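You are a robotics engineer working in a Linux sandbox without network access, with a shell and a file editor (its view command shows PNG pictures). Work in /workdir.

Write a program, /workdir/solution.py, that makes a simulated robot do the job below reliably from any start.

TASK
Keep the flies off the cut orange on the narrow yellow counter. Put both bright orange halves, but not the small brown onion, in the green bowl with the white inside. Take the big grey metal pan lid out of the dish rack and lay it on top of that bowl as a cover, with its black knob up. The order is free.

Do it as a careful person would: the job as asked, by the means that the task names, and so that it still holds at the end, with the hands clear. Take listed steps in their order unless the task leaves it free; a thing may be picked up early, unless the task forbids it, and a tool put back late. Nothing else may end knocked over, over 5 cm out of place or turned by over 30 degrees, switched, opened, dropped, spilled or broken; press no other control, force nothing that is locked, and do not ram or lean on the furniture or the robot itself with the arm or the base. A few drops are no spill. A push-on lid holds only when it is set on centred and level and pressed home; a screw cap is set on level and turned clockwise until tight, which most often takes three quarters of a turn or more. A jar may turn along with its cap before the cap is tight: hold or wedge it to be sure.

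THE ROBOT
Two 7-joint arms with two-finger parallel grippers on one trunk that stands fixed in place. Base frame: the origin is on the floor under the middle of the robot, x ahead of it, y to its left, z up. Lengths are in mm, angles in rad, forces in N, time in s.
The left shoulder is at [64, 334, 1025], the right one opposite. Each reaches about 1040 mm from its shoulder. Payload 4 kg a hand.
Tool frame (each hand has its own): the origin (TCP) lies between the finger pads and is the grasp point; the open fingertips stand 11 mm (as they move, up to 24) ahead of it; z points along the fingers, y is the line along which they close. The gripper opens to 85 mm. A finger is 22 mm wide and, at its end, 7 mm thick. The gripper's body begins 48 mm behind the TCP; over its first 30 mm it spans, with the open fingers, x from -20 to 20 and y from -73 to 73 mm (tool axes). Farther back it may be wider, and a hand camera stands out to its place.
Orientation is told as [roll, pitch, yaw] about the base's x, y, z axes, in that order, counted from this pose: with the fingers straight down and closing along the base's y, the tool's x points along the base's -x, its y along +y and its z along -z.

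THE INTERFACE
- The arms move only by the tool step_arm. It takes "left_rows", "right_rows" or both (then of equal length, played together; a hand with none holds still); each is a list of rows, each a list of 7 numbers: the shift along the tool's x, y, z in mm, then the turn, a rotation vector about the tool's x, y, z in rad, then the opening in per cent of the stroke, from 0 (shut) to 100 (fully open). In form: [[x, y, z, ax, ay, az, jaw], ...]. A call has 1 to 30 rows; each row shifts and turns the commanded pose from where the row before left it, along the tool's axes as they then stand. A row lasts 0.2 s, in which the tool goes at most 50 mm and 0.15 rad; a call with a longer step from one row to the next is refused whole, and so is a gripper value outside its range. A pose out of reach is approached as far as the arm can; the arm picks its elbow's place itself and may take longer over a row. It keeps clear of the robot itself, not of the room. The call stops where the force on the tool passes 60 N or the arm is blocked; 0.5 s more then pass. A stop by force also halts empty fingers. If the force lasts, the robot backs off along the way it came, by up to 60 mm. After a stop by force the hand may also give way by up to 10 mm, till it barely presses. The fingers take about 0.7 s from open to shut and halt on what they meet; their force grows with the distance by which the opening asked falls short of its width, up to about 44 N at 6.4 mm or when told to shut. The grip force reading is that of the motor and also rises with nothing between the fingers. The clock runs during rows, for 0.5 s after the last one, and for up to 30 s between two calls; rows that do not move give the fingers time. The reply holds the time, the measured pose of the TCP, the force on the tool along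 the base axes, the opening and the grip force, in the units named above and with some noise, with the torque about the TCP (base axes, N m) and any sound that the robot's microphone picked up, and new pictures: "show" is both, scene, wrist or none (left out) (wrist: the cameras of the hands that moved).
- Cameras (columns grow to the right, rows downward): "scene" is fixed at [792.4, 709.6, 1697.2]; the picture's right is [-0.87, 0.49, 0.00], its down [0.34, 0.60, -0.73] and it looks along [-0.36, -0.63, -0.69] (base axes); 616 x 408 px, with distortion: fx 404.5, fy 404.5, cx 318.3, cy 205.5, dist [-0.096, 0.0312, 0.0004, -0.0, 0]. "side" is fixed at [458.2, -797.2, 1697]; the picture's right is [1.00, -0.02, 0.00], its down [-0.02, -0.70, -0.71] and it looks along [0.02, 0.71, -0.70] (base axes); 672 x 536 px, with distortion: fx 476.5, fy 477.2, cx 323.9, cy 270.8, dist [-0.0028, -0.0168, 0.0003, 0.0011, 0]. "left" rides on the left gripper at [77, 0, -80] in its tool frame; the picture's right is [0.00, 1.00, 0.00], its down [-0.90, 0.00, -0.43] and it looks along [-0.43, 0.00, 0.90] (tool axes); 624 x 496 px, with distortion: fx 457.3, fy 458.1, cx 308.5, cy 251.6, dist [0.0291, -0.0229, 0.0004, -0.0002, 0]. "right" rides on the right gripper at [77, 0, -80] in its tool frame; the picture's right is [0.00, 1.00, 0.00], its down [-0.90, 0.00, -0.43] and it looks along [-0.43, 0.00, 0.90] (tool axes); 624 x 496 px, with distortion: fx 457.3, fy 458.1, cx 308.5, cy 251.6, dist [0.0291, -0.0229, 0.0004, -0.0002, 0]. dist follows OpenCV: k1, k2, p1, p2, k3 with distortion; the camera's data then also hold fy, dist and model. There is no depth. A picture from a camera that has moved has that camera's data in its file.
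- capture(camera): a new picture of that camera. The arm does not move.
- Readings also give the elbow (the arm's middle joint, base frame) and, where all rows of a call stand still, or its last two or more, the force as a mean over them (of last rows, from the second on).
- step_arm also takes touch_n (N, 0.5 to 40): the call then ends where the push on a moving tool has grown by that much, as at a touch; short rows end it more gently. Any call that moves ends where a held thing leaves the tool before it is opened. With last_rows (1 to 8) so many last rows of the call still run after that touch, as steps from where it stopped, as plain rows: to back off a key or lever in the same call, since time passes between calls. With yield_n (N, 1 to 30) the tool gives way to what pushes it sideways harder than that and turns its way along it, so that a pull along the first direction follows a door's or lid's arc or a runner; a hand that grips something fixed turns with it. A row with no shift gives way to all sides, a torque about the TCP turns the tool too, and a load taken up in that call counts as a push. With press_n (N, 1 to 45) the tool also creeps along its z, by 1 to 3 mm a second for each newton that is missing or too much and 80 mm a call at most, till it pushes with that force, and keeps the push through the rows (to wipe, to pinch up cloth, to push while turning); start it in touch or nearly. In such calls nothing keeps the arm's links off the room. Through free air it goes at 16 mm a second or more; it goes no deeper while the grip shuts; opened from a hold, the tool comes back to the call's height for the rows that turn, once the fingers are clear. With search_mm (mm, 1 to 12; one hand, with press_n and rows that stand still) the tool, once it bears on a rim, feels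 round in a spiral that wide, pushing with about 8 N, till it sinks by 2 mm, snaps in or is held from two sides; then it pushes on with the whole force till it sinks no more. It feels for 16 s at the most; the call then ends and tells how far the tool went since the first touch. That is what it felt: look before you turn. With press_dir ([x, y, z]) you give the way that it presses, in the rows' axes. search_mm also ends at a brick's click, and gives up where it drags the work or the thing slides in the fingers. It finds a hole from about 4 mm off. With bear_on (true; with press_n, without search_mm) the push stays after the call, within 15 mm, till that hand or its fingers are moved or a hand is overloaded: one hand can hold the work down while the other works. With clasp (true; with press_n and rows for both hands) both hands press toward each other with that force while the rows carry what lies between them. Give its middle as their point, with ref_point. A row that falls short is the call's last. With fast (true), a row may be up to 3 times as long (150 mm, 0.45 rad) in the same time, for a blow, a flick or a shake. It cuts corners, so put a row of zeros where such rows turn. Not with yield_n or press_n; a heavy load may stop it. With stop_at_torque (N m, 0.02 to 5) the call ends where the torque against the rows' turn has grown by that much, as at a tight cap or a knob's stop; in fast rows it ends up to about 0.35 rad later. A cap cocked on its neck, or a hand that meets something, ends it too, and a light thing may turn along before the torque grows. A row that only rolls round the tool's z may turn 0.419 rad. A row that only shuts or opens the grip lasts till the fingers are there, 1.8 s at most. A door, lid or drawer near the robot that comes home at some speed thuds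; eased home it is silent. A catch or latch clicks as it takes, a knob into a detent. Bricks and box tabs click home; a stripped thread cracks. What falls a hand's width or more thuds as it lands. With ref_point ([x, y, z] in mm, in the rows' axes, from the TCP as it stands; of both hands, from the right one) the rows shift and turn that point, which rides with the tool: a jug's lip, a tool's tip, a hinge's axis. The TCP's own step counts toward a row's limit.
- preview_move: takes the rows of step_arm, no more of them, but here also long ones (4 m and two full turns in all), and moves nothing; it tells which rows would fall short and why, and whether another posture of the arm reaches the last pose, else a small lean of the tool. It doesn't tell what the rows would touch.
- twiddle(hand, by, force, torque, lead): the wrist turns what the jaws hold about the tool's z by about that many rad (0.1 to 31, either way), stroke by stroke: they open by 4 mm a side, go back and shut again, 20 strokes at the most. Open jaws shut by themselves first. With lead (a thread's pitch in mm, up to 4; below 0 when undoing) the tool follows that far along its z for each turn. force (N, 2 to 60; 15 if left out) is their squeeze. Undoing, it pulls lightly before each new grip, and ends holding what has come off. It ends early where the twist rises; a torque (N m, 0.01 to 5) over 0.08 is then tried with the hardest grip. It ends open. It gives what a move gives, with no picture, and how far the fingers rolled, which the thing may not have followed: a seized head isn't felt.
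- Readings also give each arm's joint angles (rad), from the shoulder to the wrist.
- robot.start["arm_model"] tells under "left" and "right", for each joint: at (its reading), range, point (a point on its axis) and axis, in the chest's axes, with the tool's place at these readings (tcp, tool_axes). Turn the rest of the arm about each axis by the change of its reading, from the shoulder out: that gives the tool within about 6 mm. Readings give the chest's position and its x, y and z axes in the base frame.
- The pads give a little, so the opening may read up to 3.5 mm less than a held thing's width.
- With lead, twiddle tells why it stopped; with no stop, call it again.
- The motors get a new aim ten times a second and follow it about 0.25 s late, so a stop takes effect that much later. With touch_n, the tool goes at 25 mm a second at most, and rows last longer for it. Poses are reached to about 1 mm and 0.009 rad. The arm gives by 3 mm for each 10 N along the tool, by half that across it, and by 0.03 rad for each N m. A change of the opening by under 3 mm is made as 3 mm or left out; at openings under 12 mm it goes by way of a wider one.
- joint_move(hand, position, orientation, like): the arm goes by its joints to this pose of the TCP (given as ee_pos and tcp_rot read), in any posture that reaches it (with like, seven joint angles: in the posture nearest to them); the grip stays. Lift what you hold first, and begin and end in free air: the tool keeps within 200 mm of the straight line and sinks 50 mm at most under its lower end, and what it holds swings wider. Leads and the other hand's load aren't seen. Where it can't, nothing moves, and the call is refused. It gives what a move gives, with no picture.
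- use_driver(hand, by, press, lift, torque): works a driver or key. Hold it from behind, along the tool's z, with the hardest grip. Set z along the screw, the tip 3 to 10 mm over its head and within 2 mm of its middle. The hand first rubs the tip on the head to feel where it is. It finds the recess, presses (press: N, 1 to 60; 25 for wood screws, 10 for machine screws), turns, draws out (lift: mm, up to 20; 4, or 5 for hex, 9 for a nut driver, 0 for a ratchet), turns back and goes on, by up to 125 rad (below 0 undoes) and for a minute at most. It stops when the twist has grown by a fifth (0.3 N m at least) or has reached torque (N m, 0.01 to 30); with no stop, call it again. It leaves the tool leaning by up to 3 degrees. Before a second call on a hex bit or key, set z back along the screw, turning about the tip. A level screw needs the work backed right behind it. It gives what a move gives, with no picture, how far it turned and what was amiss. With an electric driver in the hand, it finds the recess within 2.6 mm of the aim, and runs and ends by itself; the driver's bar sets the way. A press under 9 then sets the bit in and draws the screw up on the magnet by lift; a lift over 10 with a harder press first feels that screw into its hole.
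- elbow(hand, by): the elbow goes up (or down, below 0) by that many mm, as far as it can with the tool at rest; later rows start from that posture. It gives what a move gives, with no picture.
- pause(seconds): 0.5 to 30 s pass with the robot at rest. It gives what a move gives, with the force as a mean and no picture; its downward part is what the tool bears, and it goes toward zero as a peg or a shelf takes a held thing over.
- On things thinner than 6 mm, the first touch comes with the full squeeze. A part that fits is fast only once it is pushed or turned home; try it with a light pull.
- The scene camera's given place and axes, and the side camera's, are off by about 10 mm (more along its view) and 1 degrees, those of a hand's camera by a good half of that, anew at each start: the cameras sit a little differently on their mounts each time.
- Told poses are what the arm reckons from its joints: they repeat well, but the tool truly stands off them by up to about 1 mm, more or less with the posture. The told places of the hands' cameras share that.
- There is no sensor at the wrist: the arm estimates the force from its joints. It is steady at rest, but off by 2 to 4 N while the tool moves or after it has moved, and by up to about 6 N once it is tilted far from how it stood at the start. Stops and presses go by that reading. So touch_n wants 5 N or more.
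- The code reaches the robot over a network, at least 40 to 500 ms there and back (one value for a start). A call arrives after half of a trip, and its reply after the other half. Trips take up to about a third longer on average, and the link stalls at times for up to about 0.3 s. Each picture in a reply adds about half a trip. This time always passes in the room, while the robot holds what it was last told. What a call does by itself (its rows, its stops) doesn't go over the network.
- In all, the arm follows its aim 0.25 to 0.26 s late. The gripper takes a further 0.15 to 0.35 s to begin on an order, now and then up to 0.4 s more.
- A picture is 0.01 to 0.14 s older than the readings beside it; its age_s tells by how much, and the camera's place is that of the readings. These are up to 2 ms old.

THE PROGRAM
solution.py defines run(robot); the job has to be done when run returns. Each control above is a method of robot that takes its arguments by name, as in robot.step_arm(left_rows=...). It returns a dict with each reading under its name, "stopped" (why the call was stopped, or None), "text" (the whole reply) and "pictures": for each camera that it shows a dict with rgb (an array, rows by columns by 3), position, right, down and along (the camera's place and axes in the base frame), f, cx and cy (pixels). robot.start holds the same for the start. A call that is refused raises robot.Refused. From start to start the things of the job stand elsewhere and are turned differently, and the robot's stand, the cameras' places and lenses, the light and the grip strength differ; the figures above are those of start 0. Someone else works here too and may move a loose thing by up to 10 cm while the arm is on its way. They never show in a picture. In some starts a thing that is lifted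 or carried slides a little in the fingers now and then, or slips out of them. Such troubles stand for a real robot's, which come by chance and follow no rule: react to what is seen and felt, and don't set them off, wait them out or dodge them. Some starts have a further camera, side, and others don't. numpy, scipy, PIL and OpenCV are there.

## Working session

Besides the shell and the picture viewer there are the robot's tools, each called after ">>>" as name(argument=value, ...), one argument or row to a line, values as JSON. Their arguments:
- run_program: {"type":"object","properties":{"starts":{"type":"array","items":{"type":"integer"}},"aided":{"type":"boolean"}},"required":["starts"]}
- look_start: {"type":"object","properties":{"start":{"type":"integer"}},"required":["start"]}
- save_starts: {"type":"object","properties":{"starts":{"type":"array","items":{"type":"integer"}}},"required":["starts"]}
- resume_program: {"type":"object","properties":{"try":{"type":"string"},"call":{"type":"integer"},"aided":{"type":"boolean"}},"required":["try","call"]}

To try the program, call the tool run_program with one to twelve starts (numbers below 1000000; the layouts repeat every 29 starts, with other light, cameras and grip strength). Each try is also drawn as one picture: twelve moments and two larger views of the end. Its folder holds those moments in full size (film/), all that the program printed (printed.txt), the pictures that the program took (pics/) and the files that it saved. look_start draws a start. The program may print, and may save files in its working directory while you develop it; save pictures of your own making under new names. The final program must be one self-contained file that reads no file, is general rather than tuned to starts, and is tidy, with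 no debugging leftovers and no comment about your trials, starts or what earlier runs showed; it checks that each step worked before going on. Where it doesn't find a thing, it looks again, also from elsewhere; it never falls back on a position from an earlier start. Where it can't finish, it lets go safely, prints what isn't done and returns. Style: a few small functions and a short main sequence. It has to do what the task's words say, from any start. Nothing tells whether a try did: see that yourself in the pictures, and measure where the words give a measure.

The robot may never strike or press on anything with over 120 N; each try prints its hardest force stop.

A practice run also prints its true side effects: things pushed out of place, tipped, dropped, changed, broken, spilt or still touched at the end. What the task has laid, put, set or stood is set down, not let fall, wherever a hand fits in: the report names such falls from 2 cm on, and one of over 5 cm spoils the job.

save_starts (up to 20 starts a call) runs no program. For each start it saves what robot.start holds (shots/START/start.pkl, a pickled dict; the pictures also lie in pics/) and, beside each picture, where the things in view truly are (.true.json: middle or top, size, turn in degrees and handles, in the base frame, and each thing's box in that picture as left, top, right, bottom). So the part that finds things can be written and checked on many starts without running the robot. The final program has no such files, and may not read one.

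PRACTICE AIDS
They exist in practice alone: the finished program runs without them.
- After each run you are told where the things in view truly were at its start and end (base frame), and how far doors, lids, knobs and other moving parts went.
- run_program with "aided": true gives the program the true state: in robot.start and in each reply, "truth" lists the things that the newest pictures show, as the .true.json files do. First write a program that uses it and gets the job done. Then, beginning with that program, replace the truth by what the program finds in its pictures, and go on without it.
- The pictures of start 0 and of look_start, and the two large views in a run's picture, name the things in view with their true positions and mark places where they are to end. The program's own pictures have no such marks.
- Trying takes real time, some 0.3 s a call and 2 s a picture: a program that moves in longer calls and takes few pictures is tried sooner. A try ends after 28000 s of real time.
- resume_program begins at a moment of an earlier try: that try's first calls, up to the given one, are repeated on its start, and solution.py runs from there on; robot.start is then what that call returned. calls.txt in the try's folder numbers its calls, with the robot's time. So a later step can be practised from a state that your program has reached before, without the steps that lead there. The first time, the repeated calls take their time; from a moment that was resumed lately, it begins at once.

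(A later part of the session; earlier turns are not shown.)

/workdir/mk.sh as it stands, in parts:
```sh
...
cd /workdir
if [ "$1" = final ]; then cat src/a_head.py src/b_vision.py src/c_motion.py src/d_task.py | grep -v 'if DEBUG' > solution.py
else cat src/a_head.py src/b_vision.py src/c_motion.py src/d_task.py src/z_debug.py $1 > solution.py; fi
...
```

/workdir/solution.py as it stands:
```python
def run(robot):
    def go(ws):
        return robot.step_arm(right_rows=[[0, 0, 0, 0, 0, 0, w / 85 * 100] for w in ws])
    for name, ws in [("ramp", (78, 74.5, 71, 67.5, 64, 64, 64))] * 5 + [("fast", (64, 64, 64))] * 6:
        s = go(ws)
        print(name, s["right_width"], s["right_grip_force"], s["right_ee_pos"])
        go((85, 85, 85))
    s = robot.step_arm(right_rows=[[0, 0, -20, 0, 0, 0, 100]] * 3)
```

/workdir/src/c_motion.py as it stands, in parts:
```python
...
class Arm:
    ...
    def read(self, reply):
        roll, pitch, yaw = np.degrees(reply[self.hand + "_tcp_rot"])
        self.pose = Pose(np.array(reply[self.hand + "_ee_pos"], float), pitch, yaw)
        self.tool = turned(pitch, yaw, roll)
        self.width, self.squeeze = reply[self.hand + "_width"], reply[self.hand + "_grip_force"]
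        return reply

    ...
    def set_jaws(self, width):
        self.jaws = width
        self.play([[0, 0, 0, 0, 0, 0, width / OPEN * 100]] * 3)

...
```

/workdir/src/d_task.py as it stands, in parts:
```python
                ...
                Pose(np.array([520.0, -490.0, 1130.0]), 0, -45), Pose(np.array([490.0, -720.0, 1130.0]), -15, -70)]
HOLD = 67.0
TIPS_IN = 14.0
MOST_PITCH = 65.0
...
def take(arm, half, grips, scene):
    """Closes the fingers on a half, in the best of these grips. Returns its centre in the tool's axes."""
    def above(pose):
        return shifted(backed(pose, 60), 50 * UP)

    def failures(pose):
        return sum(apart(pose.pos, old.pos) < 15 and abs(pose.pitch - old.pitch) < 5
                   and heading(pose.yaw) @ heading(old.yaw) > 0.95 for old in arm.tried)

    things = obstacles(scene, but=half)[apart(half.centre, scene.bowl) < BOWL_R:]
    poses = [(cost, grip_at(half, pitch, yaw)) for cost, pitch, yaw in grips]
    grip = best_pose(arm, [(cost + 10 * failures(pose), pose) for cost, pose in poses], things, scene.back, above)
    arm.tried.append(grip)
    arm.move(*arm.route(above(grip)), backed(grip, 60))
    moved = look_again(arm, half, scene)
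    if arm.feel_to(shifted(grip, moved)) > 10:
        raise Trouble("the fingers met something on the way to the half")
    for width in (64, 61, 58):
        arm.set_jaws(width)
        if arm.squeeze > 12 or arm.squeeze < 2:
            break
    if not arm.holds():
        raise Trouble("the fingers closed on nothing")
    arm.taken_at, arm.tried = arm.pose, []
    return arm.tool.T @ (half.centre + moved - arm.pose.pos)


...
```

```bash
cd /workdir && python3 - <<'EOF'
p='src/d_task.py'
s=open(p).read()
old='''    for width in (64, 61, 58):
        arm.set_jaws(width)
        if arm.squeeze > 12 or arm.squeeze < 2:
            break
'''
new='''    arm.set_jaws(GRIP)
    if 2 < arm.squeeze < 8:
        arm.set_jaws(GRIP - 3)
'''
assert old in s
s=s.replace(old,new)
old2='''HOLD = 67.0
'''
new2='''# The jaws are asked for GRIP and halt on a half at about HOLD. Squeezing on till a set force would dent it.
GRIP, HOLD = 64.0, 67.0
'''
assert old2 in s
s=s.replace(old2,new2)
open(p,'w').write(s)
EOF
cat mk.sh; ./mk.sh; cat slips.py; python3 -c "import solution"
```

```text
#!/bin/bash
cd /workdir
if [ "$1" = final ]; then cat src/a_head.py src/b_vision.py src/c_motion.py src/d_task.py | grep -v 'if DEBUG' > solution.py
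else cat src/a_head.py src/b_vision.py src/c_motion.py src/d_task.py src/z_debug.py $1 > solution.py; fi
python3 -m py_compile solution.py && wc -l solution.py
1014 solution.py
import re,glob,sys
for d in sum([sorted(glob.glob(f'runs/{a}_*')) for a in sys.argv[1:]],[]):
    L=open(d+'/log.txt').read().split('\n'); phase=''; lastT=''; grip=''; gt=0
    for i,l in enumerate(L):
        if l.startswith('=='): phase=l.split()[1][:4]
        m=re.match(r' r +(\d+)t? +\[(.*?)\] p(\S+) y(\S+) w(\S+)/(\d+) g(\S+) .* t(\d+) ?(.*)',l)
        if m and m[1]=='3' and int(m[6])<70: grip=f'[{m[2]}] p{m[3]} w{m[5]}/{m[6]} g{m[7]}'; gt=int(m[8])
        def halves(s): return [h for h in re.findall(r'oran (\[.*?\] t\d+)',s)]
        if m and 'left the tool' in m[9]:
            after=next(x for x in L[i+4:] if x.startswith('     T') and len(halves(x))==2)
            new=[h for h in halves(after) if h not in halves(lastT)]
            print(d[5:].replace('start',''),phase,grip,'->',f"+{int(m[8])-gt}s {m[9].split()[3] if len(m[9].split())>3 else ''}/{m[1]} [{m[2]}] p{m[3]}",*[n.replace(', ',',') for n in new])
        if l.startswith('Trying again: the fingers closed'):
            T=[x for x in L[:i] if x.startswith('     T')]
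            print(d[5:].replace('start',''),'   nothing',phase,grip.split(' w')[0],*[h.replace(', ',',') for h in halves(T[-1])])
        if l.startswith('     T'): lastT=l
```

>>> run_program(
  starts=[87004,1,5,13,26,11,24,1806,19,3,29,44],
  aided=true,
)

```text
start 87004: the program ran to its end; ended at 296 s after 161 calls; force stops 0; side effects: none; picture: runs/051_start87004/film.png
truly, at the start (base frame, mm): orange half middle [513.0, -237.0, 914.0], turned -87.0 degrees; enamel bowl middle [570.0, -93.0, 925.0], turned 177.0 degrees; orange half middle [517.0, -384.0, 914.0], turned -27.0 degrees; pan lid middle [605.0, 415.0, 1030.0], turned 180.0 degrees; left hutch door middle [726.0, -353.0, 1199.0], slid to 0.0 (shut 0.0, open 500.0); salad bowl middle [705.0, 195.0, 1002.0], turned 0.0 degrees; onion middle [563.0, -511.0, 921.0], turned 0.0 degrees; dish soap bottle middle [735.0, 38.0, 1026.0], turned 0.0 degrees; mixing bowl middle [705.0, 195.0, 962.0], turned 0.0 degrees
truly, at the end (base frame, mm): orange half middle [588.0, -121.0, 923.0], turned 93.0 degrees; enamel bowl middle [570.0, -93.0, 925.0], turned 177.0 degrees; orange half middle [553.0, -66.0, 936.0], turned 17.0 degrees; pan lid middle [573.0, -95.0, 978.0], turned 165.0 degrees; left hutch door middle [726.0, -353.0, 1199.0], slid to 0.0 (shut 0.0, open 500.0); onion middle [563.0, -511.0, 921.0], turned 0.0 degrees; salad bowl middle [705.0, 195.0, 1002.0], turned 0.0 degrees; mixing bowl middle [705.0, 195.0, 962.0], turned 0.0 degrees; dish rack middle [765.0, 320.0, 953.0], turned 0.0 degrees
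truly, parts that move: left hutch door slides from 0 (shut) to 500 (open) mm: 0 at the start, 0 to 0 on the way, 0 at the end; counter drawer slides from 0 (shut) to 312 (open) mm: 45 at the start, 45 to 45 on the way, 45 at the end; right hutch door slides from 0 (shut) to 500 (open) mm: 0 at the start, 0 to 0 on the way, 0 at the end

start 1: the program ran to its end; ended at 313 s after 185 calls; force stops 0; side effects: none; picture: runs/051_start1/film.png
truly, at the start (base frame, mm): orange half middle [513.0, -618.0, 914.0], turned -5.0 degrees; enamel bowl middle [569.0, -256.0, 925.0], turned -154.0 degrees; orange half middle [629.0, -582.0, 914.0], turned 54.0 degrees; pan lid middle [605.0, 365.0, 1030.0], turned 180.0 degrees; dish soap bottle middle [735.0, -12.0, 1026.0], turned 0.0 degrees; salad bowl middle [705.0, 145.0, 1002.0], turned 0.0 degrees; mixing bowl middle [705.0, 145.0, 962.0], turned 0.0 degrees; left hutch door middle [726.0, -403.0, 1199.0], slid to 0.0 (shut 0.0, open 500.0)
truly, at the end (base frame, mm): orange half middle [548.0, -232.0, 934.0], turned -16.0 degrees; enamel bowl middle [569.0, -256.0, 925.0], turned -154.0 degrees; orange half middle [590.0, -282.0, 924.0], turned -80.0 degrees; pan lid middle [564.0, -257.0, 979.0], turned 155.0 degrees; left hutch door middle [726.0, -403.0, 1199.0], slid to 0.0 (shut 0.0, open 500.0); salad bowl middle [705.0, 145.0, 1002.0], turned 0.0 degrees; mixing bowl middle [705.0, 145.0, 962.0], turned 0.0 degrees
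truly, parts that move: left hutch door slides from 0 (shut) to 500 (open) mm: 0 at the start, 0 to 0 on the way, 0 at the end; right hutch door slides from 0 (shut) to 500 (open) mm: 0 at the start, 0 to 0 on the way, 0 at the end; counter drawer slides from 0 (shut) to 312 (open) mm: 45 at the start, 45 to 45 on the way, 45 at the end

start 5: the program ran to its end; ended at 284 s after 167 calls; force stops 0; side effects: none; picture: runs/051_start5/film.png
truly, at the start (base frame, mm): orange half middle [513.0, -463.0, 914.0], turned 66.0 degrees; enamel bowl middle [593.0, -257.0, 925.0], turned -143.0 degrees; orange half middle [494.0, -595.0, 915.0], turned -82.0 degrees; pan lid middle [605.0, 415.0, 1030.0], turned 180.0 degrees; dish soap bottle middle [735.0, 38.0, 1026.0], turned 0.0 degrees; salad bowl middle [705.0, 195.0, 1002.0], turned 0.0 degrees
truly, at the end (base frame, mm): orange half middle [612.0, -284.0, 923.0], turned -98.0 degrees; enamel bowl middle [593.0, -257.0, 925.0], turned -143.0 degrees; orange half middle [569.0, -235.0, 936.0], turned 118.0 degrees; pan lid middle [593.0, -256.0, 978.0], turned 159.0 degrees; left hutch door middle [726.0, -353.0, 1199.0], slid to 0.0 (shut 0.0, open 500.0); salad bowl middle [705.0, 195.0, 1002.0], turned 0.0 degrees; mixing bowl middle [705.0, 195.0, 962.0], turned 0.0 degrees
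truly, parts that move: left hutch door slides from 0 (shut) to 500 (open) mm: 0 at the start, 0 to 0 on the way, 0 at the end; counter drawer slides from 0 (shut) to 312 (open) mm: 45 at the start, 45 to 45 on the way, 45 at the end; right hutch door slides from 0 (shut) to 500 (open) mm: 0 at the start, 0 to 0 on the way, 0 at the end

start 13: the program ran to its end; ended at 294 s after 165 calls; force stops 0; side effects: none; picture: runs/051_start13/film.png
truly, at the start (base frame, mm): orange half middle [598.0, -375.0, 914.0], turned 112.0 degrees; enamel bowl middle [593.0, -183.0, 925.0], turned -85.0 degrees; orange half middle [644.0, -516.0, 914.0], turned 86.0 degrees; pan lid middle [655.0, 365.0, 1030.0], turned 180.0 degrees; left hutch door middle [776.0, -403.0, 1199.0], slid to 0.0 (shut 0.0, open 500.0)
truly, at the end (base frame, mm): orange half middle [613.0, -157.0, 923.0], turned -119.0 degrees; enamel bowl middle [593.0, -183.0, 925.0], turned -85.0 degrees; orange half middle [571.0, -206.0, 935.0], turned -96.0 degrees; pan lid middle [595.0, -180.0, 978.0], turned 163.0 degrees; left hutch door middle [776.0, -403.0, 1199.0], slid to 0.0 (shut 0.0, open 500.0)
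truly, parts that move: left hutch door slides from 0 (shut) to 500 (open) mm: 0 at the start, 0 to 0 on the way, 0 at the end; counter drawer slides from 0 (shut) to 312 (open) mm: 45 at the start, 45 to 45 on the way, 45 at the end

start 26: the program ran to its end; ended at 316 s after 172 calls; force stops 0; side effects: none; picture: runs/051_start26/film.png
truly, at the start (base frame, mm): orange half middle [551.0, -536.0, 914.0], turned 92.0 degrees; enamel bowl middle [583.0, -356.0, 925.0], turned 45.0 degrees; orange half middle [534.0, -731.0, 914.0], turned -99.0 degrees; pan lid middle [605.0, 365.0, 1030.0], turned 180.0 degrees; dish soap bottle middle [735.0, -12.0, 1026.0], turned 0.0 degrees; left hutch door middle [726.0, -403.0, 1199.0], slid to 0.0 (shut 0.0, open 500.0); salad bowl middle [705.0, 145.0, 1002.0], turned 0.0 degrees; mixing bowl middle [705.0, 145.0, 962.0], turned 0.0 degrees
truly, at the end (base frame, mm): orange half middle [558.0, -380.0, 924.0], turned -5.0 degrees; enamel bowl middle [583.0, -356.0, 925.0], turned 44.0 degrees; orange half middle [605.0, -334.0, 932.0], turned 90.0 degrees; pan lid middle [577.0, -354.0, 980.0], turned 153.0 degrees; left hutch door middle [726.0, -403.0, 1199.0], slid to 0.0 (shut 0.0, open 500.0); salad bowl middle [705.0, 145.0, 1002.0], turned 0.0 degrees; mixing bowl middle [705.0, 145.0, 962.0], turned 0.0 degrees
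truly, parts that move: left hutch door slides from 0 (shut) to 500 (open) mm: 0 at the start, 0 to 0 on the way, 0 at the end; counter drawer slides from 0 (shut) to 312 (open) mm: 45 at the start, 45 to 45 on the way, 45 at the end; right hutch door slides from 0 (shut) to 500 (open) mm: 0 at the start, 0 to 0 on the way, 0 at the end

start 11: the program ran to its end; ended at 316 s after 149 calls; force stops 0; side effects: none; picture: runs/051_start11/film.png
truly, at the start (base frame, mm): orange half middle [613.0, -278.0, 914.0], turned 114.0 degrees; enamel bowl middle [561.0, -105.0, 925.0], turned 171.0 degrees; orange half middle [583.0, -461.0, 914.0], turned -60.0 degrees; pan lid middle [605.0, 365.0, 1030.0], turned 180.0 degrees; salad bowl middle [705.0, 145.0, 1002.0], turned 0.0 degrees; dish soap bottle middle [735.0, -12.0, 1026.0], turned 0.0 degrees; mixing bowl middle [705.0, 145.0, 962.0], turned 0.0 degrees
truly, at the end (base frame, mm): orange half middle [578.0, -133.0, 923.0], turned -89.0 degrees; enamel bowl middle [561.0, -105.0, 925.0], turned 172.0 degrees; orange half middle [544.0, -77.0, 935.0], turned 35.0 degrees; pan lid middle [563.0, -107.0, 978.0], turned 163.0 degrees; left hutch door middle [726.0, -403.0, 1199.0], slid to 0.0 (shut 0.0, open 500.0); onion middle [563.0, -588.0, 921.0], turned 0.0 degrees; salad bowl middle [705.0, 145.0, 1002.0], turned 0.0 degrees; mixing bowl middle [705.0, 145.0, 962.0], turned 0.0 degrees
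truly, parts that move: left hutch door slides from 0 (shut) to 500 (open) mm: 0 at the start, 0 to 0 on the way, 0 at the end; counter drawer slides from 0 (shut) to 312 (open) mm: 45 at the start, 45 to 45 on the way, 45 at the end; right hutch door slides from 0 (shut) to 500 (open) mm: 0 at the start, 0 to 0 on the way, 0 at the end

start 24: the program ran to its end; ended at 350 s after 169 calls; force stops 0; side effects: none; picture: runs/051_start24/film.png
truly, at the start (base frame, mm): orange half middle [506.0, -455.0, 914.0], turned -61.0 degrees; enamel bowl middle [556.0, -116.0, 925.0], turned -37.0 degrees; orange half middle [627.0, -583.0, 914.0], turned -77.0 degrees; pan lid middle [605.0, 365.0, 1030.0], turned 180.0 degrees; dish soap bottle middle [735.0, -12.0, 1026.0], turned 0.0 degrees; salad bowl middle [705.0, 145.0, 1002.0], turned 0.0 degrees; mixing bowl middle [705.0, 145.0, 962.0], turned 0.0 degrees; left hutch door middle [726.0, -403.0, 1199.0], slid to 0.0 (shut 0.0, open 500.0)
truly, at the end (base frame, mm): orange half middle [582.0, -136.0, 923.0], turned 77.0 degrees; enamel bowl middle [556.0, -116.0, 925.0], turned -37.0 degrees; orange half middle [530.0, -97.0, 935.0], turned -48.0 degrees; pan lid middle [555.0, -110.0, 978.0], turned 164.0 degrees; left hutch door middle [726.0, -403.0, 1199.0], slid to 0.0 (shut 0.0, open 500.0); salad bowl middle [705.0, 145.0, 1002.0], turned 0.0 degrees; mixing bowl middle [705.0, 145.0, 962.0], turned 0.0 degrees
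truly, parts that move: left hutch door slides from 0 (shut) to 500 (open) mm: 0 at the start, 0 to 0 on the way, 0 at the end; counter drawer slides from 0 (shut) to 312 (open) mm: 45 at the start, 45 to 45 on the way, 45 at the end; right hutch door slides from 0 (shut) to 500 (open) mm: 0 at the start, 0 to 0 on the way, 0 at the end

start 1806: the program ran to its end; ended at 406 s after 231 calls; force stops 0; side effects: none; picture: runs/051_start1806/film.png
truly, at the start (base frame, mm): orange half middle [626.0, -473.0, 914.0], turned 168.0 degrees; enamel bowl middle [530.0, -145.0, 925.0], turned 95.0 degrees; orange half middle [497.0, -522.0, 915.0], turned -41.0 degrees; pan lid middle [605.0, 365.0, 1030.0], turned 180.0 degrees; left hutch door middle [726.0, -403.0, 1199.0], slid to 0.0 (shut 0.0, open 500.0); dish soap bottle middle [735.0, -12.0, 1026.0], turned 0.0 degrees; salad bowl middle [705.0, 145.0, 1002.0], turned 0.0 degrees
truly, at the end (base frame, mm): orange half middle [562.0, -155.0, 924.0], turned -113.0 degrees; enamel bowl middle [531.0, -145.0, 925.0], turned 96.0 degrees; orange half middle [500.0, -137.0, 935.0], turned 62.0 degrees; pan lid middle [531.0, -144.0, 979.0], turned 164.0 degrees; left hutch door middle [726.0, -403.0, 1199.0], slid to 0.0 (shut 0.0, open 500.0); salad bowl middle [705.0, 145.0, 1002.0], turned 0.0 degrees; mixing bowl middle [705.0, 145.0, 962.0], turned 0.0 degrees
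truly, parts that move: left hutch door slides from 0 (shut) to 500 (open) mm: 0 at the start, 0 to 0 on the way, 0 at the end; counter drawer slides from 0 (shut) to 312 (open) mm: 45 at the start, 45 to 45 on the way, 45 at the end; right hutch door slides from 0 (shut) to 500 (open) mm: 0 at the start, 0 to 0 on the way, 0 at the end

start 19: the program ran to its end; ended at 478 s after 291 calls; force stops 0; side effects: none; picture: runs/051_start19/film.png
truly, at the start (base frame, mm): orange half middle [565.0, -284.0, 914.0], turned -167.0 degrees; enamel bowl middle [561.0, -105.0, 925.0], turned 125.0 degrees; orange half middle [598.0, -415.0, 914.0], turned -6.0 degrees; pan lid middle [605.0, 415.0, 1030.0], turned 180.0 degrees; dish soap bottle middle [735.0, 38.0, 1026.0], turned 0.0 degrees; salad bowl middle [705.0, 195.0, 1002.0], turned 0.0 degrees; left hutch door middle [726.0, -353.0, 1199.0], slid to 0.0 (shut 0.0, open 500.0); mixing bowl middle [705.0, 195.0, 962.0], turned 0.0 degrees
truly, at the end (base frame, mm): orange half middle [580.0, -132.0, 923.0], turned -168.0 degrees; enamel bowl middle [561.0, -105.0, 925.0], turned 125.0 degrees; orange half middle [543.0, -78.0, 935.0], turned -6.0 degrees; pan lid middle [559.0, -104.0, 978.0], turned 161.0 degrees; left hutch door middle [726.0, -353.0, 1199.0], slid to 0.0 (shut 0.0, open 500.0); onion middle [563.0, -503.0, 921.0], turned 0.0 degrees; salad bowl middle [705.0, 195.0, 1002.0], turned 0.0 degrees; mixing bowl middle [705.0, 195.0, 962.0], turned 0.0 degrees
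truly, parts that move: left hutch door slides from 0 (shut) to 500 (open) mm: 0 at the start, 0 to 0 on the way, 0 at the end; counter drawer slides from 0 (shut) to 312 (open) mm: 45 at the start, 45 to 45 on the way, 45 at the end; right hutch door slides from 0 (shut) to 500 (open) mm: 0 at the start, 0 to 0 on the way, 0 at the end

start 3: the program ran to its end; ended at 277 s after 168 calls; force stops 0; side effects: none; picture: runs/051_start3/film.png
truly, at the start (base frame, mm): orange half middle [541.0, -424.0, 914.0], turned 59.0 degrees; enamel bowl middle [547.0, -188.0, 925.0], turned 12.0 degrees; orange half middle [544.0, -634.0, 914.0], turned 172.0 degrees; pan lid middle [605.0, 415.0, 1030.0], turned 180.0 degrees; dish soap bottle middle [735.0, 38.0, 1026.0], turned 0.0 degrees; left hutch door middle [726.0, -353.0, 1199.0], slid to 0.0 (shut 0.0, open 500.0); salad bowl middle [705.0, 195.0, 1002.0], turned 0.0 degrees; mixing bowl middle [705.0, 195.0, 962.0], turned 0.0 degrees
truly, at the end (base frame, mm): orange half middle [572.0, -209.0, 923.0], turned -49.0 degrees; enamel bowl middle [547.0, -188.0, 925.0], turned 12.0 degrees; orange half middle [522.0, -168.0, 935.0], turned 145.0 degrees; pan lid middle [545.0, -192.0, 978.0], turned 159.0 degrees; left hutch door middle [726.0, -353.0, 1199.0], slid to 0.0 (shut 0.0, open 500.0); salad bowl middle [705.0, 195.0, 1002.0], turned 0.0 degrees; mixing bowl middle [705.0, 195.0, 962.0], turned 0.0 degrees
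truly, parts that move: left hutch door slides from 0 (shut) to 500 (open) mm: 0 at the start, 0 to 0 on the way, 0 at the end; counter drawer slides from 0 (shut) to 312 (open) mm: 45 at the start, 45 to 45 on the way, 45 at the end; right hutch door slides from 0 (shut) to 500 (open) mm: 0 at the start, 0 to 0 on the way, 0 at the end

start 29: the program ran to its end; ended at 238 s after 147 calls; force stops 0; side effects: none; picture: runs/051_start29/film.png
truly, at the start (base frame, mm): orange half middle [600.0, -339.0, 914.0], turned -68.0 degrees; enamel bowl middle [564.0, -142.0, 925.0], turned 179.0 degrees; orange half middle [580.0, -461.0, 914.0], turned -119.0 degrees; pan lid middle [605.0, 365.0, 1030.0], turned 180.0 degrees; left hutch door middle [726.0, -403.0, 1199.0], slid to 0.0 (shut 0.0, open 500.0); salad bowl middle [705.0, 145.0, 1002.0], turned 0.0 degrees; mixing bowl middle [705.0, 145.0, 962.0], turned 0.0 degrees; dish soap bottle middle [735.0, -12.0, 1026.0], turned 0.0 degrees; onion middle [563.0, -571.0, 921.0], turned 0.0 degrees
truly, at the end (base frame, mm): orange half middle [580.0, -169.0, 923.0], turned 88.0 degrees; enamel bowl middle [564.0, -141.0, 925.0], turned 180.0 degrees; orange half middle [548.0, -113.0, 936.0], turned 125.0 degrees; pan lid middle [560.0, -140.0, 978.0], turned 161.0 degrees; left hutch door middle [726.0, -403.0, 1199.0], slid to 0.0 (shut 0.0, open 500.0); onion middle [563.0, -571.0, 921.0], turned 0.0 degrees; salad bowl middle [705.0, 145.0, 1002.0], turned 0.0 degrees; mixing bowl middle [705.0, 145.0, 962.0], turned 0.0 degrees
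truly, parts that move: left hutch door slides from 0 (shut) to 500 (open) mm: 0 at the start, 0 to 0 on the way, 0 at the end; counter drawer slides from 0 (shut) to 312 (open) mm: 45 at the start, 45 to 45 on the way, 45 at the end; right hutch door slides from 0 (shut) to 500 (open) mm: 0 at the start, 0 to 0 on the way, 0 at the end

start 44: the program ran to its end; ended at 358 s after 187 calls; force stops 0; side effects: none; picture: runs/051_start44/film.png
truly, at the start (base frame, mm): orange half middle [592.0, -362.0, 914.0], turned 44.0 degrees; enamel bowl middle [630.0, -105.0, 925.0], turned 85.0 degrees; orange half middle [691.0, -450.0, 914.0], turned 178.0 degrees; pan lid middle [655.0, 415.0, 1030.0], turned 180.0 degrees; dish soap bottle middle [785.0, 38.0, 1026.0], turned 0.0 degrees; salad bowl middle [755.0, 195.0, 1002.0], turned 0.0 degrees; mixing bowl middle [755.0, 195.0, 962.0], turned 0.0 degrees; left hutch door middle [776.0, -353.0, 1199.0], slid to 0.0 (shut 0.0, open 500.0); onion middle [613.0, -510.0, 921.0], turned 0.0 degrees
truly, at the end (base frame, mm): orange half middle [613.0, -134.0, 923.0], turned -23.0 degrees; enamel bowl middle [630.0, -105.0, 925.0], turned 85.0 degrees; orange half middle [647.0, -78.0, 935.0], turned 179.0 degrees; pan lid middle [627.0, -104.0, 978.0], turned 167.0 degrees; left hutch door middle [776.0, -353.0, 1199.0], slid to 0.0 (shut 0.0, open 500.0); onion middle [613.0, -510.0, 921.0], turned 0.0 degrees; salad bowl middle [755.0, 195.0, 1002.0], turned 0.0 degrees
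truly, parts that move: left hutch door slides from 0 (shut) to 500 (open) mm: 0 at the start, 0 to 0 on the way, 0 at the end; right hutch door slides from 0 (shut) to 500 (open) mm: 0 at the start, 0 to 0 on the way, 0 at the end; counter drawer slides from 0 (shut) to 312 (open) mm: 45 at the start, 45 to 45 on the way, 45 at the end
```

```bash
cd /workdir && python3 slips.py 051; for d in runs/051_*; do echo $d $(grep -c "Trying again" $d/printed.txt) $(tail -1 $d/printed.txt | cut -c1-30); done; python3 dentstat.py | grep -E "^051|^turn|^put"
```

```text
051_1806 turn [624,-471,916] p-42 w67.6/64 g12.4 -> +2s 4/18 [621,-463,951] p-35 [629,-478,914] t0
051_1806 turn [628,-475,917] p-42 w67.6/64 g11.2 -> +2s 5/18 [621,-453,950] p-27 [632,-462,914] t0
051_19 turn [594,-408,917] p-42 w67.3/64 g9.0 -> +2s 5/27 [585,-387,952] p-25 [597,-414,914] t0
051_19 turn [593,-408,918] p-42 w67.3/64 g9.0 -> +3s 7/27 [577,-368,951] p-8 [583,-381,914] t0
051_19 turn [580,-376,917] p-43 w68.0/64 g10.9 -> +2s 11/28 [574,-351,951] p1 [558,-328,914] t0
051_19 turn [554,-322,918] p-42 w67.7/64 g8.6 -> +2s 7/29 [564,-322,951] p-14 [563,-332,914] t0
051_19 turn [559,-326,916] p-42 w67.7/64 g8.3 -> +5s 20/27 [572,-312,952] p8 [573,-290,914] t0
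051_19 turn [571,-286,918] p-35 w67.7/64 g9.1 -> +4s 18/27 [573,-284,951] p0 [580,-262,914] t0
051_19 turn [578,-267,916] p-42 w68.0/64 g10.5 -> +2s 7/18 [580,-291,952] p-9 [582,-298,914] t0
051_24 turn [503,-448,916] p-42 w66.7/64 g11.1 -> +6s 18/18 [580,-420,952] p65 [581,-411,926] t104
051_3 turn [537,-417,918] p-42 w67.2/64 g9.2 -> +2s 6/18 [544,-412,950] p-22 [544,-426,914] t0
051_44 turn [689,-443,917] p-42 w67.2/64 g9.6 -> +2s 5/28 [676,-430,972] p-34 [692,-451,914] t0
051_44 turn [689,-442,918] p-42 w66.8/64 g8.2 -> +4s 16/19 [646,-345,953] p42 [659,-345,926] t104
051_5 turn [497,-588,916] p-42 w67.3/64 g11.8 -> +2s 6/18 [514,-572,952] p-21 [496,-595,915] t1
runs/051_start1 0
runs/051_start11 0
runs/051_start13 0
runs/051_start1806 0
runs/051_start19 0
runs/051_start24 0
runs/051_start26 0
runs/051_start29 0
runs/051_start3 0
runs/051_start44 0
runs/051_start5 0
runs/051_start87004 0
051_1806 turn -42 67.2/64:10.4 66.4/64:8.6 66.4/64:9.0
051_1806 put_ 0 68.9/64:12.4 68.5/64:11.3 68.5/64:11.2 68.5/64:11.9 68.0/64:11.3
051_19 put_ 14 69.4/64:15.6 68.7/64:13.9 68.7/64:12.7 68.7/64:14.0
051_3 turn -42 67.5/64:11.0 66.0/64:4.3 66.0/64:4.7
051_44 turn -42 67.6/64:12.1 66.4/64:8.1 66.4/64:8.7
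turn 164 width [66.2  66.7  67.3  68.07 69.2 ] squeeze [ 8.    9.   11.8  15.17 19.4 ]
put_ 139 width [64.6  67.58 68.4  69.2  69.4 ] squeeze [ 2.8  12.18 15.2  18.24 22.1 ]
```

```bash
cd /workdir && python3 - <<'EOF'
p='src/d_task.py'
s=open(p).read()
old='''    arm.set_jaws(GRIP)
    if 2 < arm.squeeze < 8:
        arm.set_jaws(GRIP - 3)
'''
new='''    arm.set_jaws(TIGHTEST + 3)
    if arm.squeeze < 12:
        arm.set_jaws(TIGHTEST)
'''
assert old in s
s=s.replace(old,new)
old2='''# The jaws are asked for GRIP and halt on a half at about HOLD. Squeezing on till a set force would dent it.
GRIP, HOLD = 64.0, 67.0
'''
new2='''# The jaws halt on a half at about HOLD. Asking for less than TIGHTEST could crush a soft one.
HOLD, TIGHTEST = 67.0, 62.5
'''
assert old2 in s
s=s.replace(old2,new2)
open(p,'w').write(s)
EOF
./mk.sh
```

```text
1014 solution.py
```

>>> run_program(
  starts=[87004,5,24,1806,19,3,44,87136],
  aided=true,
)

```text
start 87004: the program ran to its end; ended at 332 s after 185 calls; force stops 0; side effects: orange half broken; picture: runs/052_start87004/film.png
truly, at the start (base frame, mm): orange half middle [513.0, -237.0, 914.0], turned -87.0 degrees; enamel bowl middle [570.0, -93.0, 925.0], turned 177.0 degrees; orange half middle [517.0, -384.0, 914.0], turned -27.0 degrees; pan lid middle [605.0, 415.0, 1030.0], turned 180.0 degrees; left hutch door middle [726.0, -353.0, 1199.0], slid to 0.0 (shut 0.0, open 500.0); salad bowl middle [705.0, 195.0, 1002.0], turned 0.0 degrees; onion middle [563.0, -511.0, 921.0], turned 0.0 degrees; dish soap bottle middle [735.0, 38.0, 1026.0], turned 0.0 degrees; mixing bowl middle [705.0, 195.0, 962.0], turned 0.0 degrees
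truly, at the end (base frame, mm): orange half middle [602.0, -100.0, 923.0], turned 99.0 degrees; enamel bowl middle [571.0, -93.0, 925.0], turned 177.0 degrees; orange half middle [539.0, -91.0, 935.0], turned 5.0 degrees; pan lid middle [568.0, -94.0, 978.0], turned 166.0 degrees; left hutch door middle [726.0, -353.0, 1199.0], slid to 0.0 (shut 0.0, open 500.0); onion middle [563.0, -511.0, 921.0], turned 0.0 degrees; salad bowl middle [705.0, 195.0, 1002.0], turned 0.0 degrees; mixing bowl middle [705.0, 195.0, 962.0], turned 0.0 degrees; dish rack middle [765.0, 320.0, 953.0], turned 0.0 degrees
truly, parts that move: left hutch door slides from 0 (shut) to 500 (open) mm: 0 at the start, 0 to 0 on the way, 0 at the end; counter drawer slides from 0 (shut) to 312 (open) mm: 45 at the start, 45 to 45 on the way, 45 at the end; right hutch door slides from 0 (shut) to 500 (open) mm: 0 at the start, 0 to 0 on the way, 0 at the end

start 5: the program ran to its end; ended at 337 s after 198 calls; force stops 0; side effects: none; picture: runs/052_start5/film.png
truly, at the start (base frame, mm): orange half middle [513.0, -463.0, 914.0], turned 66.0 degrees; enamel bowl middle [593.0, -257.0, 925.0], turned -143.0 degrees; orange half middle [494.0, -595.0, 915.0], turned -82.0 degrees; pan lid middle [605.0, 415.0, 1030.0], turned 180.0 degrees; dish soap bottle middle [735.0, 38.0, 1026.0], turned 0.0 degrees; salad bowl middle [705.0, 195.0, 1002.0], turned 0.0 degrees
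truly, at the end (base frame, mm): orange half middle [620.0, -277.0, 924.0], turned -116.0 degrees; enamel bowl middle [594.0, -257.0, 925.0], turned -144.0 degrees; orange half middle [568.0, -240.0, 935.0], turned 125.0 degrees; pan lid middle [593.0, -256.0, 979.0], turned 157.0 degrees; left hutch door middle [726.0, -353.0, 1199.0], slid to 0.0 (shut 0.0, open 500.0); salad bowl middle [705.0, 195.0, 1002.0], turned 0.0 degrees; mixing bowl middle [705.0, 195.0, 962.0], turned 0.0 degrees
truly, parts that move: left hutch door slides from 0 (shut) to 500 (open) mm: 0 at the start, 0 to 0 on the way, 0 at the end; counter drawer slides from 0 (shut) to 312 (open) mm: 45 at the start, 45 to 45 on the way, 45 at the end; right hutch door slides from 0 (shut) to 500 (open) mm: 0 at the start, 0 to 0 on the way, 0 at the end

start 24: the program ran to its end; ended at 335 s after 167 calls; force stops 0; side effects: none; picture: runs/052_start24/film.png
truly, at the start (base frame, mm): orange half middle [506.0, -455.0, 914.0], turned -61.0 degrees; enamel bowl middle [556.0, -116.0, 925.0], turned -37.0 degrees; orange half middle [627.0, -583.0, 914.0], turned -77.0 degrees; pan lid middle [605.0, 365.0, 1030.0], turned 180.0 degrees; dish soap bottle middle [735.0, -12.0, 1026.0], turned 0.0 degrees; salad bowl middle [705.0, 145.0, 1002.0], turned 0.0 degrees; mixing bowl middle [705.0, 145.0, 962.0], turned 0.0 degrees; left hutch door middle [726.0, -403.0, 1199.0], slid to 0.0 (shut 0.0, open 500.0)
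truly, at the end (base frame, mm): orange half middle [584.0, -132.0, 923.0], turned 98.0 degrees; enamel bowl middle [556.0, -116.0, 925.0], turned -37.0 degrees; orange half middle [530.0, -99.0, 936.0], turned 84.0 degrees; pan lid middle [553.0, -115.0, 978.0], turned 163.0 degrees; left hutch door middle [726.0, -403.0, 1199.0], slid to 0.0 (shut 0.0, open 500.0); salad bowl middle [705.0, 145.0, 1002.0], turned 0.0 degrees; mixing bowl middle [705.0, 145.0, 962.0], turned 0.0 degrees
truly, parts that move: left hutch door slides from 0 (shut) to 500 (open) mm: 0 at the start, 0 to 0 on the way, 0 at the end; counter drawer slides from 0 (shut) to 312 (open) mm: 45 at the start, 45 to 45 on the way, 45 at the end; right hutch door slides from 0 (shut) to 500 (open) mm: 0 at the start, 0 to 0 on the way, 0 at the end

start 1806: the program ran to its end; ended at 287 s after 151 calls; force stops 0; side effects: none; picture: runs/052_start1806/film.png
truly, at the start (base frame, mm): orange half middle [626.0, -473.0, 914.0], turned 168.0 degrees; enamel bowl middle [530.0, -145.0, 925.0], turned 95.0 degrees; orange half middle [497.0, -522.0, 915.0], turned -41.0 degrees; pan lid middle [605.0, 365.0, 1030.0], turned 180.0 degrees; left hutch door middle [726.0, -403.0, 1199.0], slid to 0.0 (shut 0.0, open 500.0); dish soap bottle middle [735.0, -12.0, 1026.0], turned 0.0 degrees; salad bowl middle [705.0, 145.0, 1002.0], turned 0.0 degrees
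truly, at the end (base frame, mm): orange half middle [559.0, -164.0, 923.0], turned -147.0 degrees; enamel bowl middle [531.0, -145.0, 925.0], turned 95.0 degrees; orange half middle [504.0, -128.0, 935.0], turned 33.0 degrees; pan lid middle [531.0, -145.0, 978.0], turned 160.0 degrees; left hutch door middle [726.0, -403.0, 1199.0], slid to 0.0 (shut 0.0, open 500.0); salad bowl middle [705.0, 145.0, 1002.0], turned 0.0 degrees; mixing bowl middle [705.0, 145.0, 962.0], turned 0.0 degrees
truly, parts that move: left hutch door slides from 0 (shut) to 500 (open) mm: 0 at the start, 0 to 0 on the way, 0 at the end; counter drawer slides from 0 (shut) to 312 (open) mm: 45 at the start, 45 to 45 on the way, 45 at the end; right hutch door slides from 0 (shut) to 500 (open) mm: 0 at the start, 0 to 0 on the way, 0 at the end

start 19: the program ran to its end; ended at 335 s after 209 calls; force stops 0; side effects: none; picture: runs/052_start19/film.png
truly, at the start (base frame, mm): orange half middle [565.0, -284.0, 914.0], turned -167.0 degrees; enamel bowl middle [561.0, -105.0, 925.0], turned 125.0 degrees; orange half middle [598.0, -415.0, 914.0], turned -6.0 degrees; pan lid middle [605.0, 415.0, 1030.0], turned 180.0 degrees; dish soap bottle middle [735.0, 38.0, 1026.0], turned 0.0 degrees; salad bowl middle [705.0, 195.0, 1002.0], turned 0.0 degrees; left hutch door middle [726.0, -353.0, 1199.0], slid to 0.0 (shut 0.0, open 500.0); mixing bowl middle [705.0, 195.0, 962.0], turned 0.0 degrees
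truly, at the end (base frame, mm): orange half middle [583.0, -127.0, 924.0], turned -177.0 degrees; enamel bowl middle [560.0, -104.0, 925.0], turned 126.0 degrees; orange half middle [539.0, -80.0, 935.0], turned 3.0 degrees; pan lid middle [557.0, -103.0, 979.0], turned 164.0 degrees; left hutch door middle [726.0, -353.0, 1199.0], slid to 0.0 (shut 0.0, open 500.0); onion middle [563.0, -503.0, 921.0], turned 0.0 degrees; salad bowl middle [705.0, 195.0, 1002.0], turned 0.0 degrees; mixing bowl middle [705.0, 195.0, 962.0], turned 0.0 degrees
truly, parts that move: left hutch door slides from 0 (shut) to 500 (open) mm: 0 at the start, 0 to 0 on the way, 0 at the end; counter drawer slides from 0 (shut) to 312 (open) mm: 45 at the start, 45 to 45 on the way, 45 at the end; right hutch door slides from 0 (shut) to 500 (open) mm: 0 at the start, 0 to 0 on the way, 0 at the end

start 3: the program ran to its end; ended at 359 s after 217 calls; force stops 0; side effects: none; picture: runs/052_start3/film.png
truly, at the start (base frame, mm): orange half middle [541.0, -424.0, 914.0], turned 59.0 degrees; enamel bowl middle [547.0, -188.0, 925.0], turned 12.0 degrees; orange half middle [544.0, -634.0, 914.0], turned 172.0 degrees; pan lid middle [605.0, 415.0, 1030.0], turned 180.0 degrees; dish soap bottle middle [735.0, 38.0, 1026.0], turned 0.0 degrees; left hutch door middle [726.0, -353.0, 1199.0], slid to 0.0 (shut 0.0, open 500.0); salad bowl middle [705.0, 195.0, 1002.0], turned 0.0 degrees; mixing bowl middle [705.0, 195.0, 962.0], turned 0.0 degrees
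truly, at the end (base frame, mm): orange half middle [567.0, -214.0, 923.0], turned -22.0 degrees; enamel bowl middle [547.0, -189.0, 925.0], turned 12.0 degrees; orange half middle [524.0, -166.0, 936.0], turned 155.0 degrees; pan lid middle [546.0, -191.0, 978.0], turned 159.0 degrees; left hutch door middle [726.0, -353.0, 1199.0], slid to 0.0 (shut 0.0, open 500.0); salad bowl middle [705.0, 195.0, 1002.0], turned 0.0 degrees; mixing bowl middle [705.0, 195.0, 962.0], turned 0.0 degrees
truly, parts that move: left hutch door slides from 0 (shut) to 500 (open) mm: 0 at the start, 0 to 0 on the way, 0 at the end; counter drawer slides from 0 (shut) to 312 (open) mm: 45 at the start, 45 to 45 on the way, 45 at the end; right hutch door slides from 0 (shut) to 500 (open) mm: 0 at the start, 0 to 0 on the way, 0 at the end

start 44: the program ran to its end; ended at 397 s after 214 calls; force stops 0; side effects: none; picture: runs/052_start44/film.png
truly, at the start (base frame, mm): orange half middle [592.0, -362.0, 914.0], turned 44.0 degrees; enamel bowl middle [630.0, -105.0, 925.0], turned 85.0 degrees; orange half middle [691.0, -450.0, 914.0], turned 178.0 degrees; pan lid middle [655.0, 415.0, 1030.0], turned 180.0 degrees; dish soap bottle middle [785.0, 38.0, 1026.0], turned 0.0 degrees; salad bowl middle [755.0, 195.0, 1002.0], turned 0.0 degrees; mixing bowl middle [755.0, 195.0, 962.0], turned 0.0 degrees; left hutch door middle [776.0, -353.0, 1199.0], slid to 0.0 (shut 0.0, open 500.0); onion middle [613.0, -510.0, 921.0], turned 0.0 degrees
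truly, at the end (base frame, mm): orange half middle [641.0, -135.0, 923.0], turned -55.0 degrees; enamel bowl middle [629.0, -104.0, 925.0], turned 86.0 degrees; orange half middle [616.0, -75.0, 935.0], turned 147.0 degrees; pan lid middle [628.0, -103.0, 979.0], turned 167.0 degrees; left hutch door middle [776.0, -353.0, 1199.0], slid to 0.0 (shut 0.0, open 500.0); onion middle [613.0, -510.0, 921.0], turned 0.0 degrees; salad bowl middle [755.0, 195.0, 1002.0], turned 0.0 degrees
truly, parts that move: left hutch door slides from 0 (shut) to 500 (open) mm: 0 at the start, 0 to 0 on the way, 0 at the end; right hutch door slides from 0 (shut) to 500 (open) mm: 0 at the start, 0 to 0 on the way, 0 at the end; counter drawer slides from 0 (shut) to 312 (open) mm: 45 at the start, 45 to 45 on the way, 45 at the end

start 87136: the program ran to its end; ended at 341 s after 199 calls; force stops 0; side effects: none; picture: runs/052_start87136/film.png
truly, at the start (base frame, mm): orange half middle [682.0, -317.0, 914.0], turned 14.0 degrees; enamel bowl middle [587.0, -123.0, 925.0], turned 110.0 degrees; orange half middle [650.0, -452.0, 914.0], turned 39.0 degrees; pan lid middle [655.0, 465.0, 1030.0], turned 180.0 degrees; left hutch door middle [776.0, -303.0, 1199.0], slid to 0.0 (shut 0.0, open 500.0)
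truly, at the end (base frame, mm): orange half middle [600.0, -150.0, 923.0], turned 125.0 degrees; enamel bowl middle [585.0, -121.0, 925.0], turned 110.0 degrees; orange half middle [573.0, -91.0, 936.0], turned -156.0 degrees; pan lid middle [582.0, -121.0, 978.0], turned 165.0 degrees; left hutch door middle [776.0, -303.0, 1199.0], slid to 0.0 (shut 0.0, open 500.0); salad bowl middle [755.0, 245.0, 1002.0], turned 0.0 degrees; mixing bowl middle [755.0, 245.0, 962.0], turned 0.0 degrees
truly, parts that move: left hutch door slides from 0 (shut) to 500 (open) mm: 0 at the start, 0 to 0 on the way, 0 at the end; right hutch door slides from 0 (shut) to 500 (open) mm: 0 at the start, 0 to 0 on the way, 0 at the end; counter drawer slides from 0 (shut) to 312 (open) mm: 45 at the start, 45 to 45 on the way, 45 at the end
```

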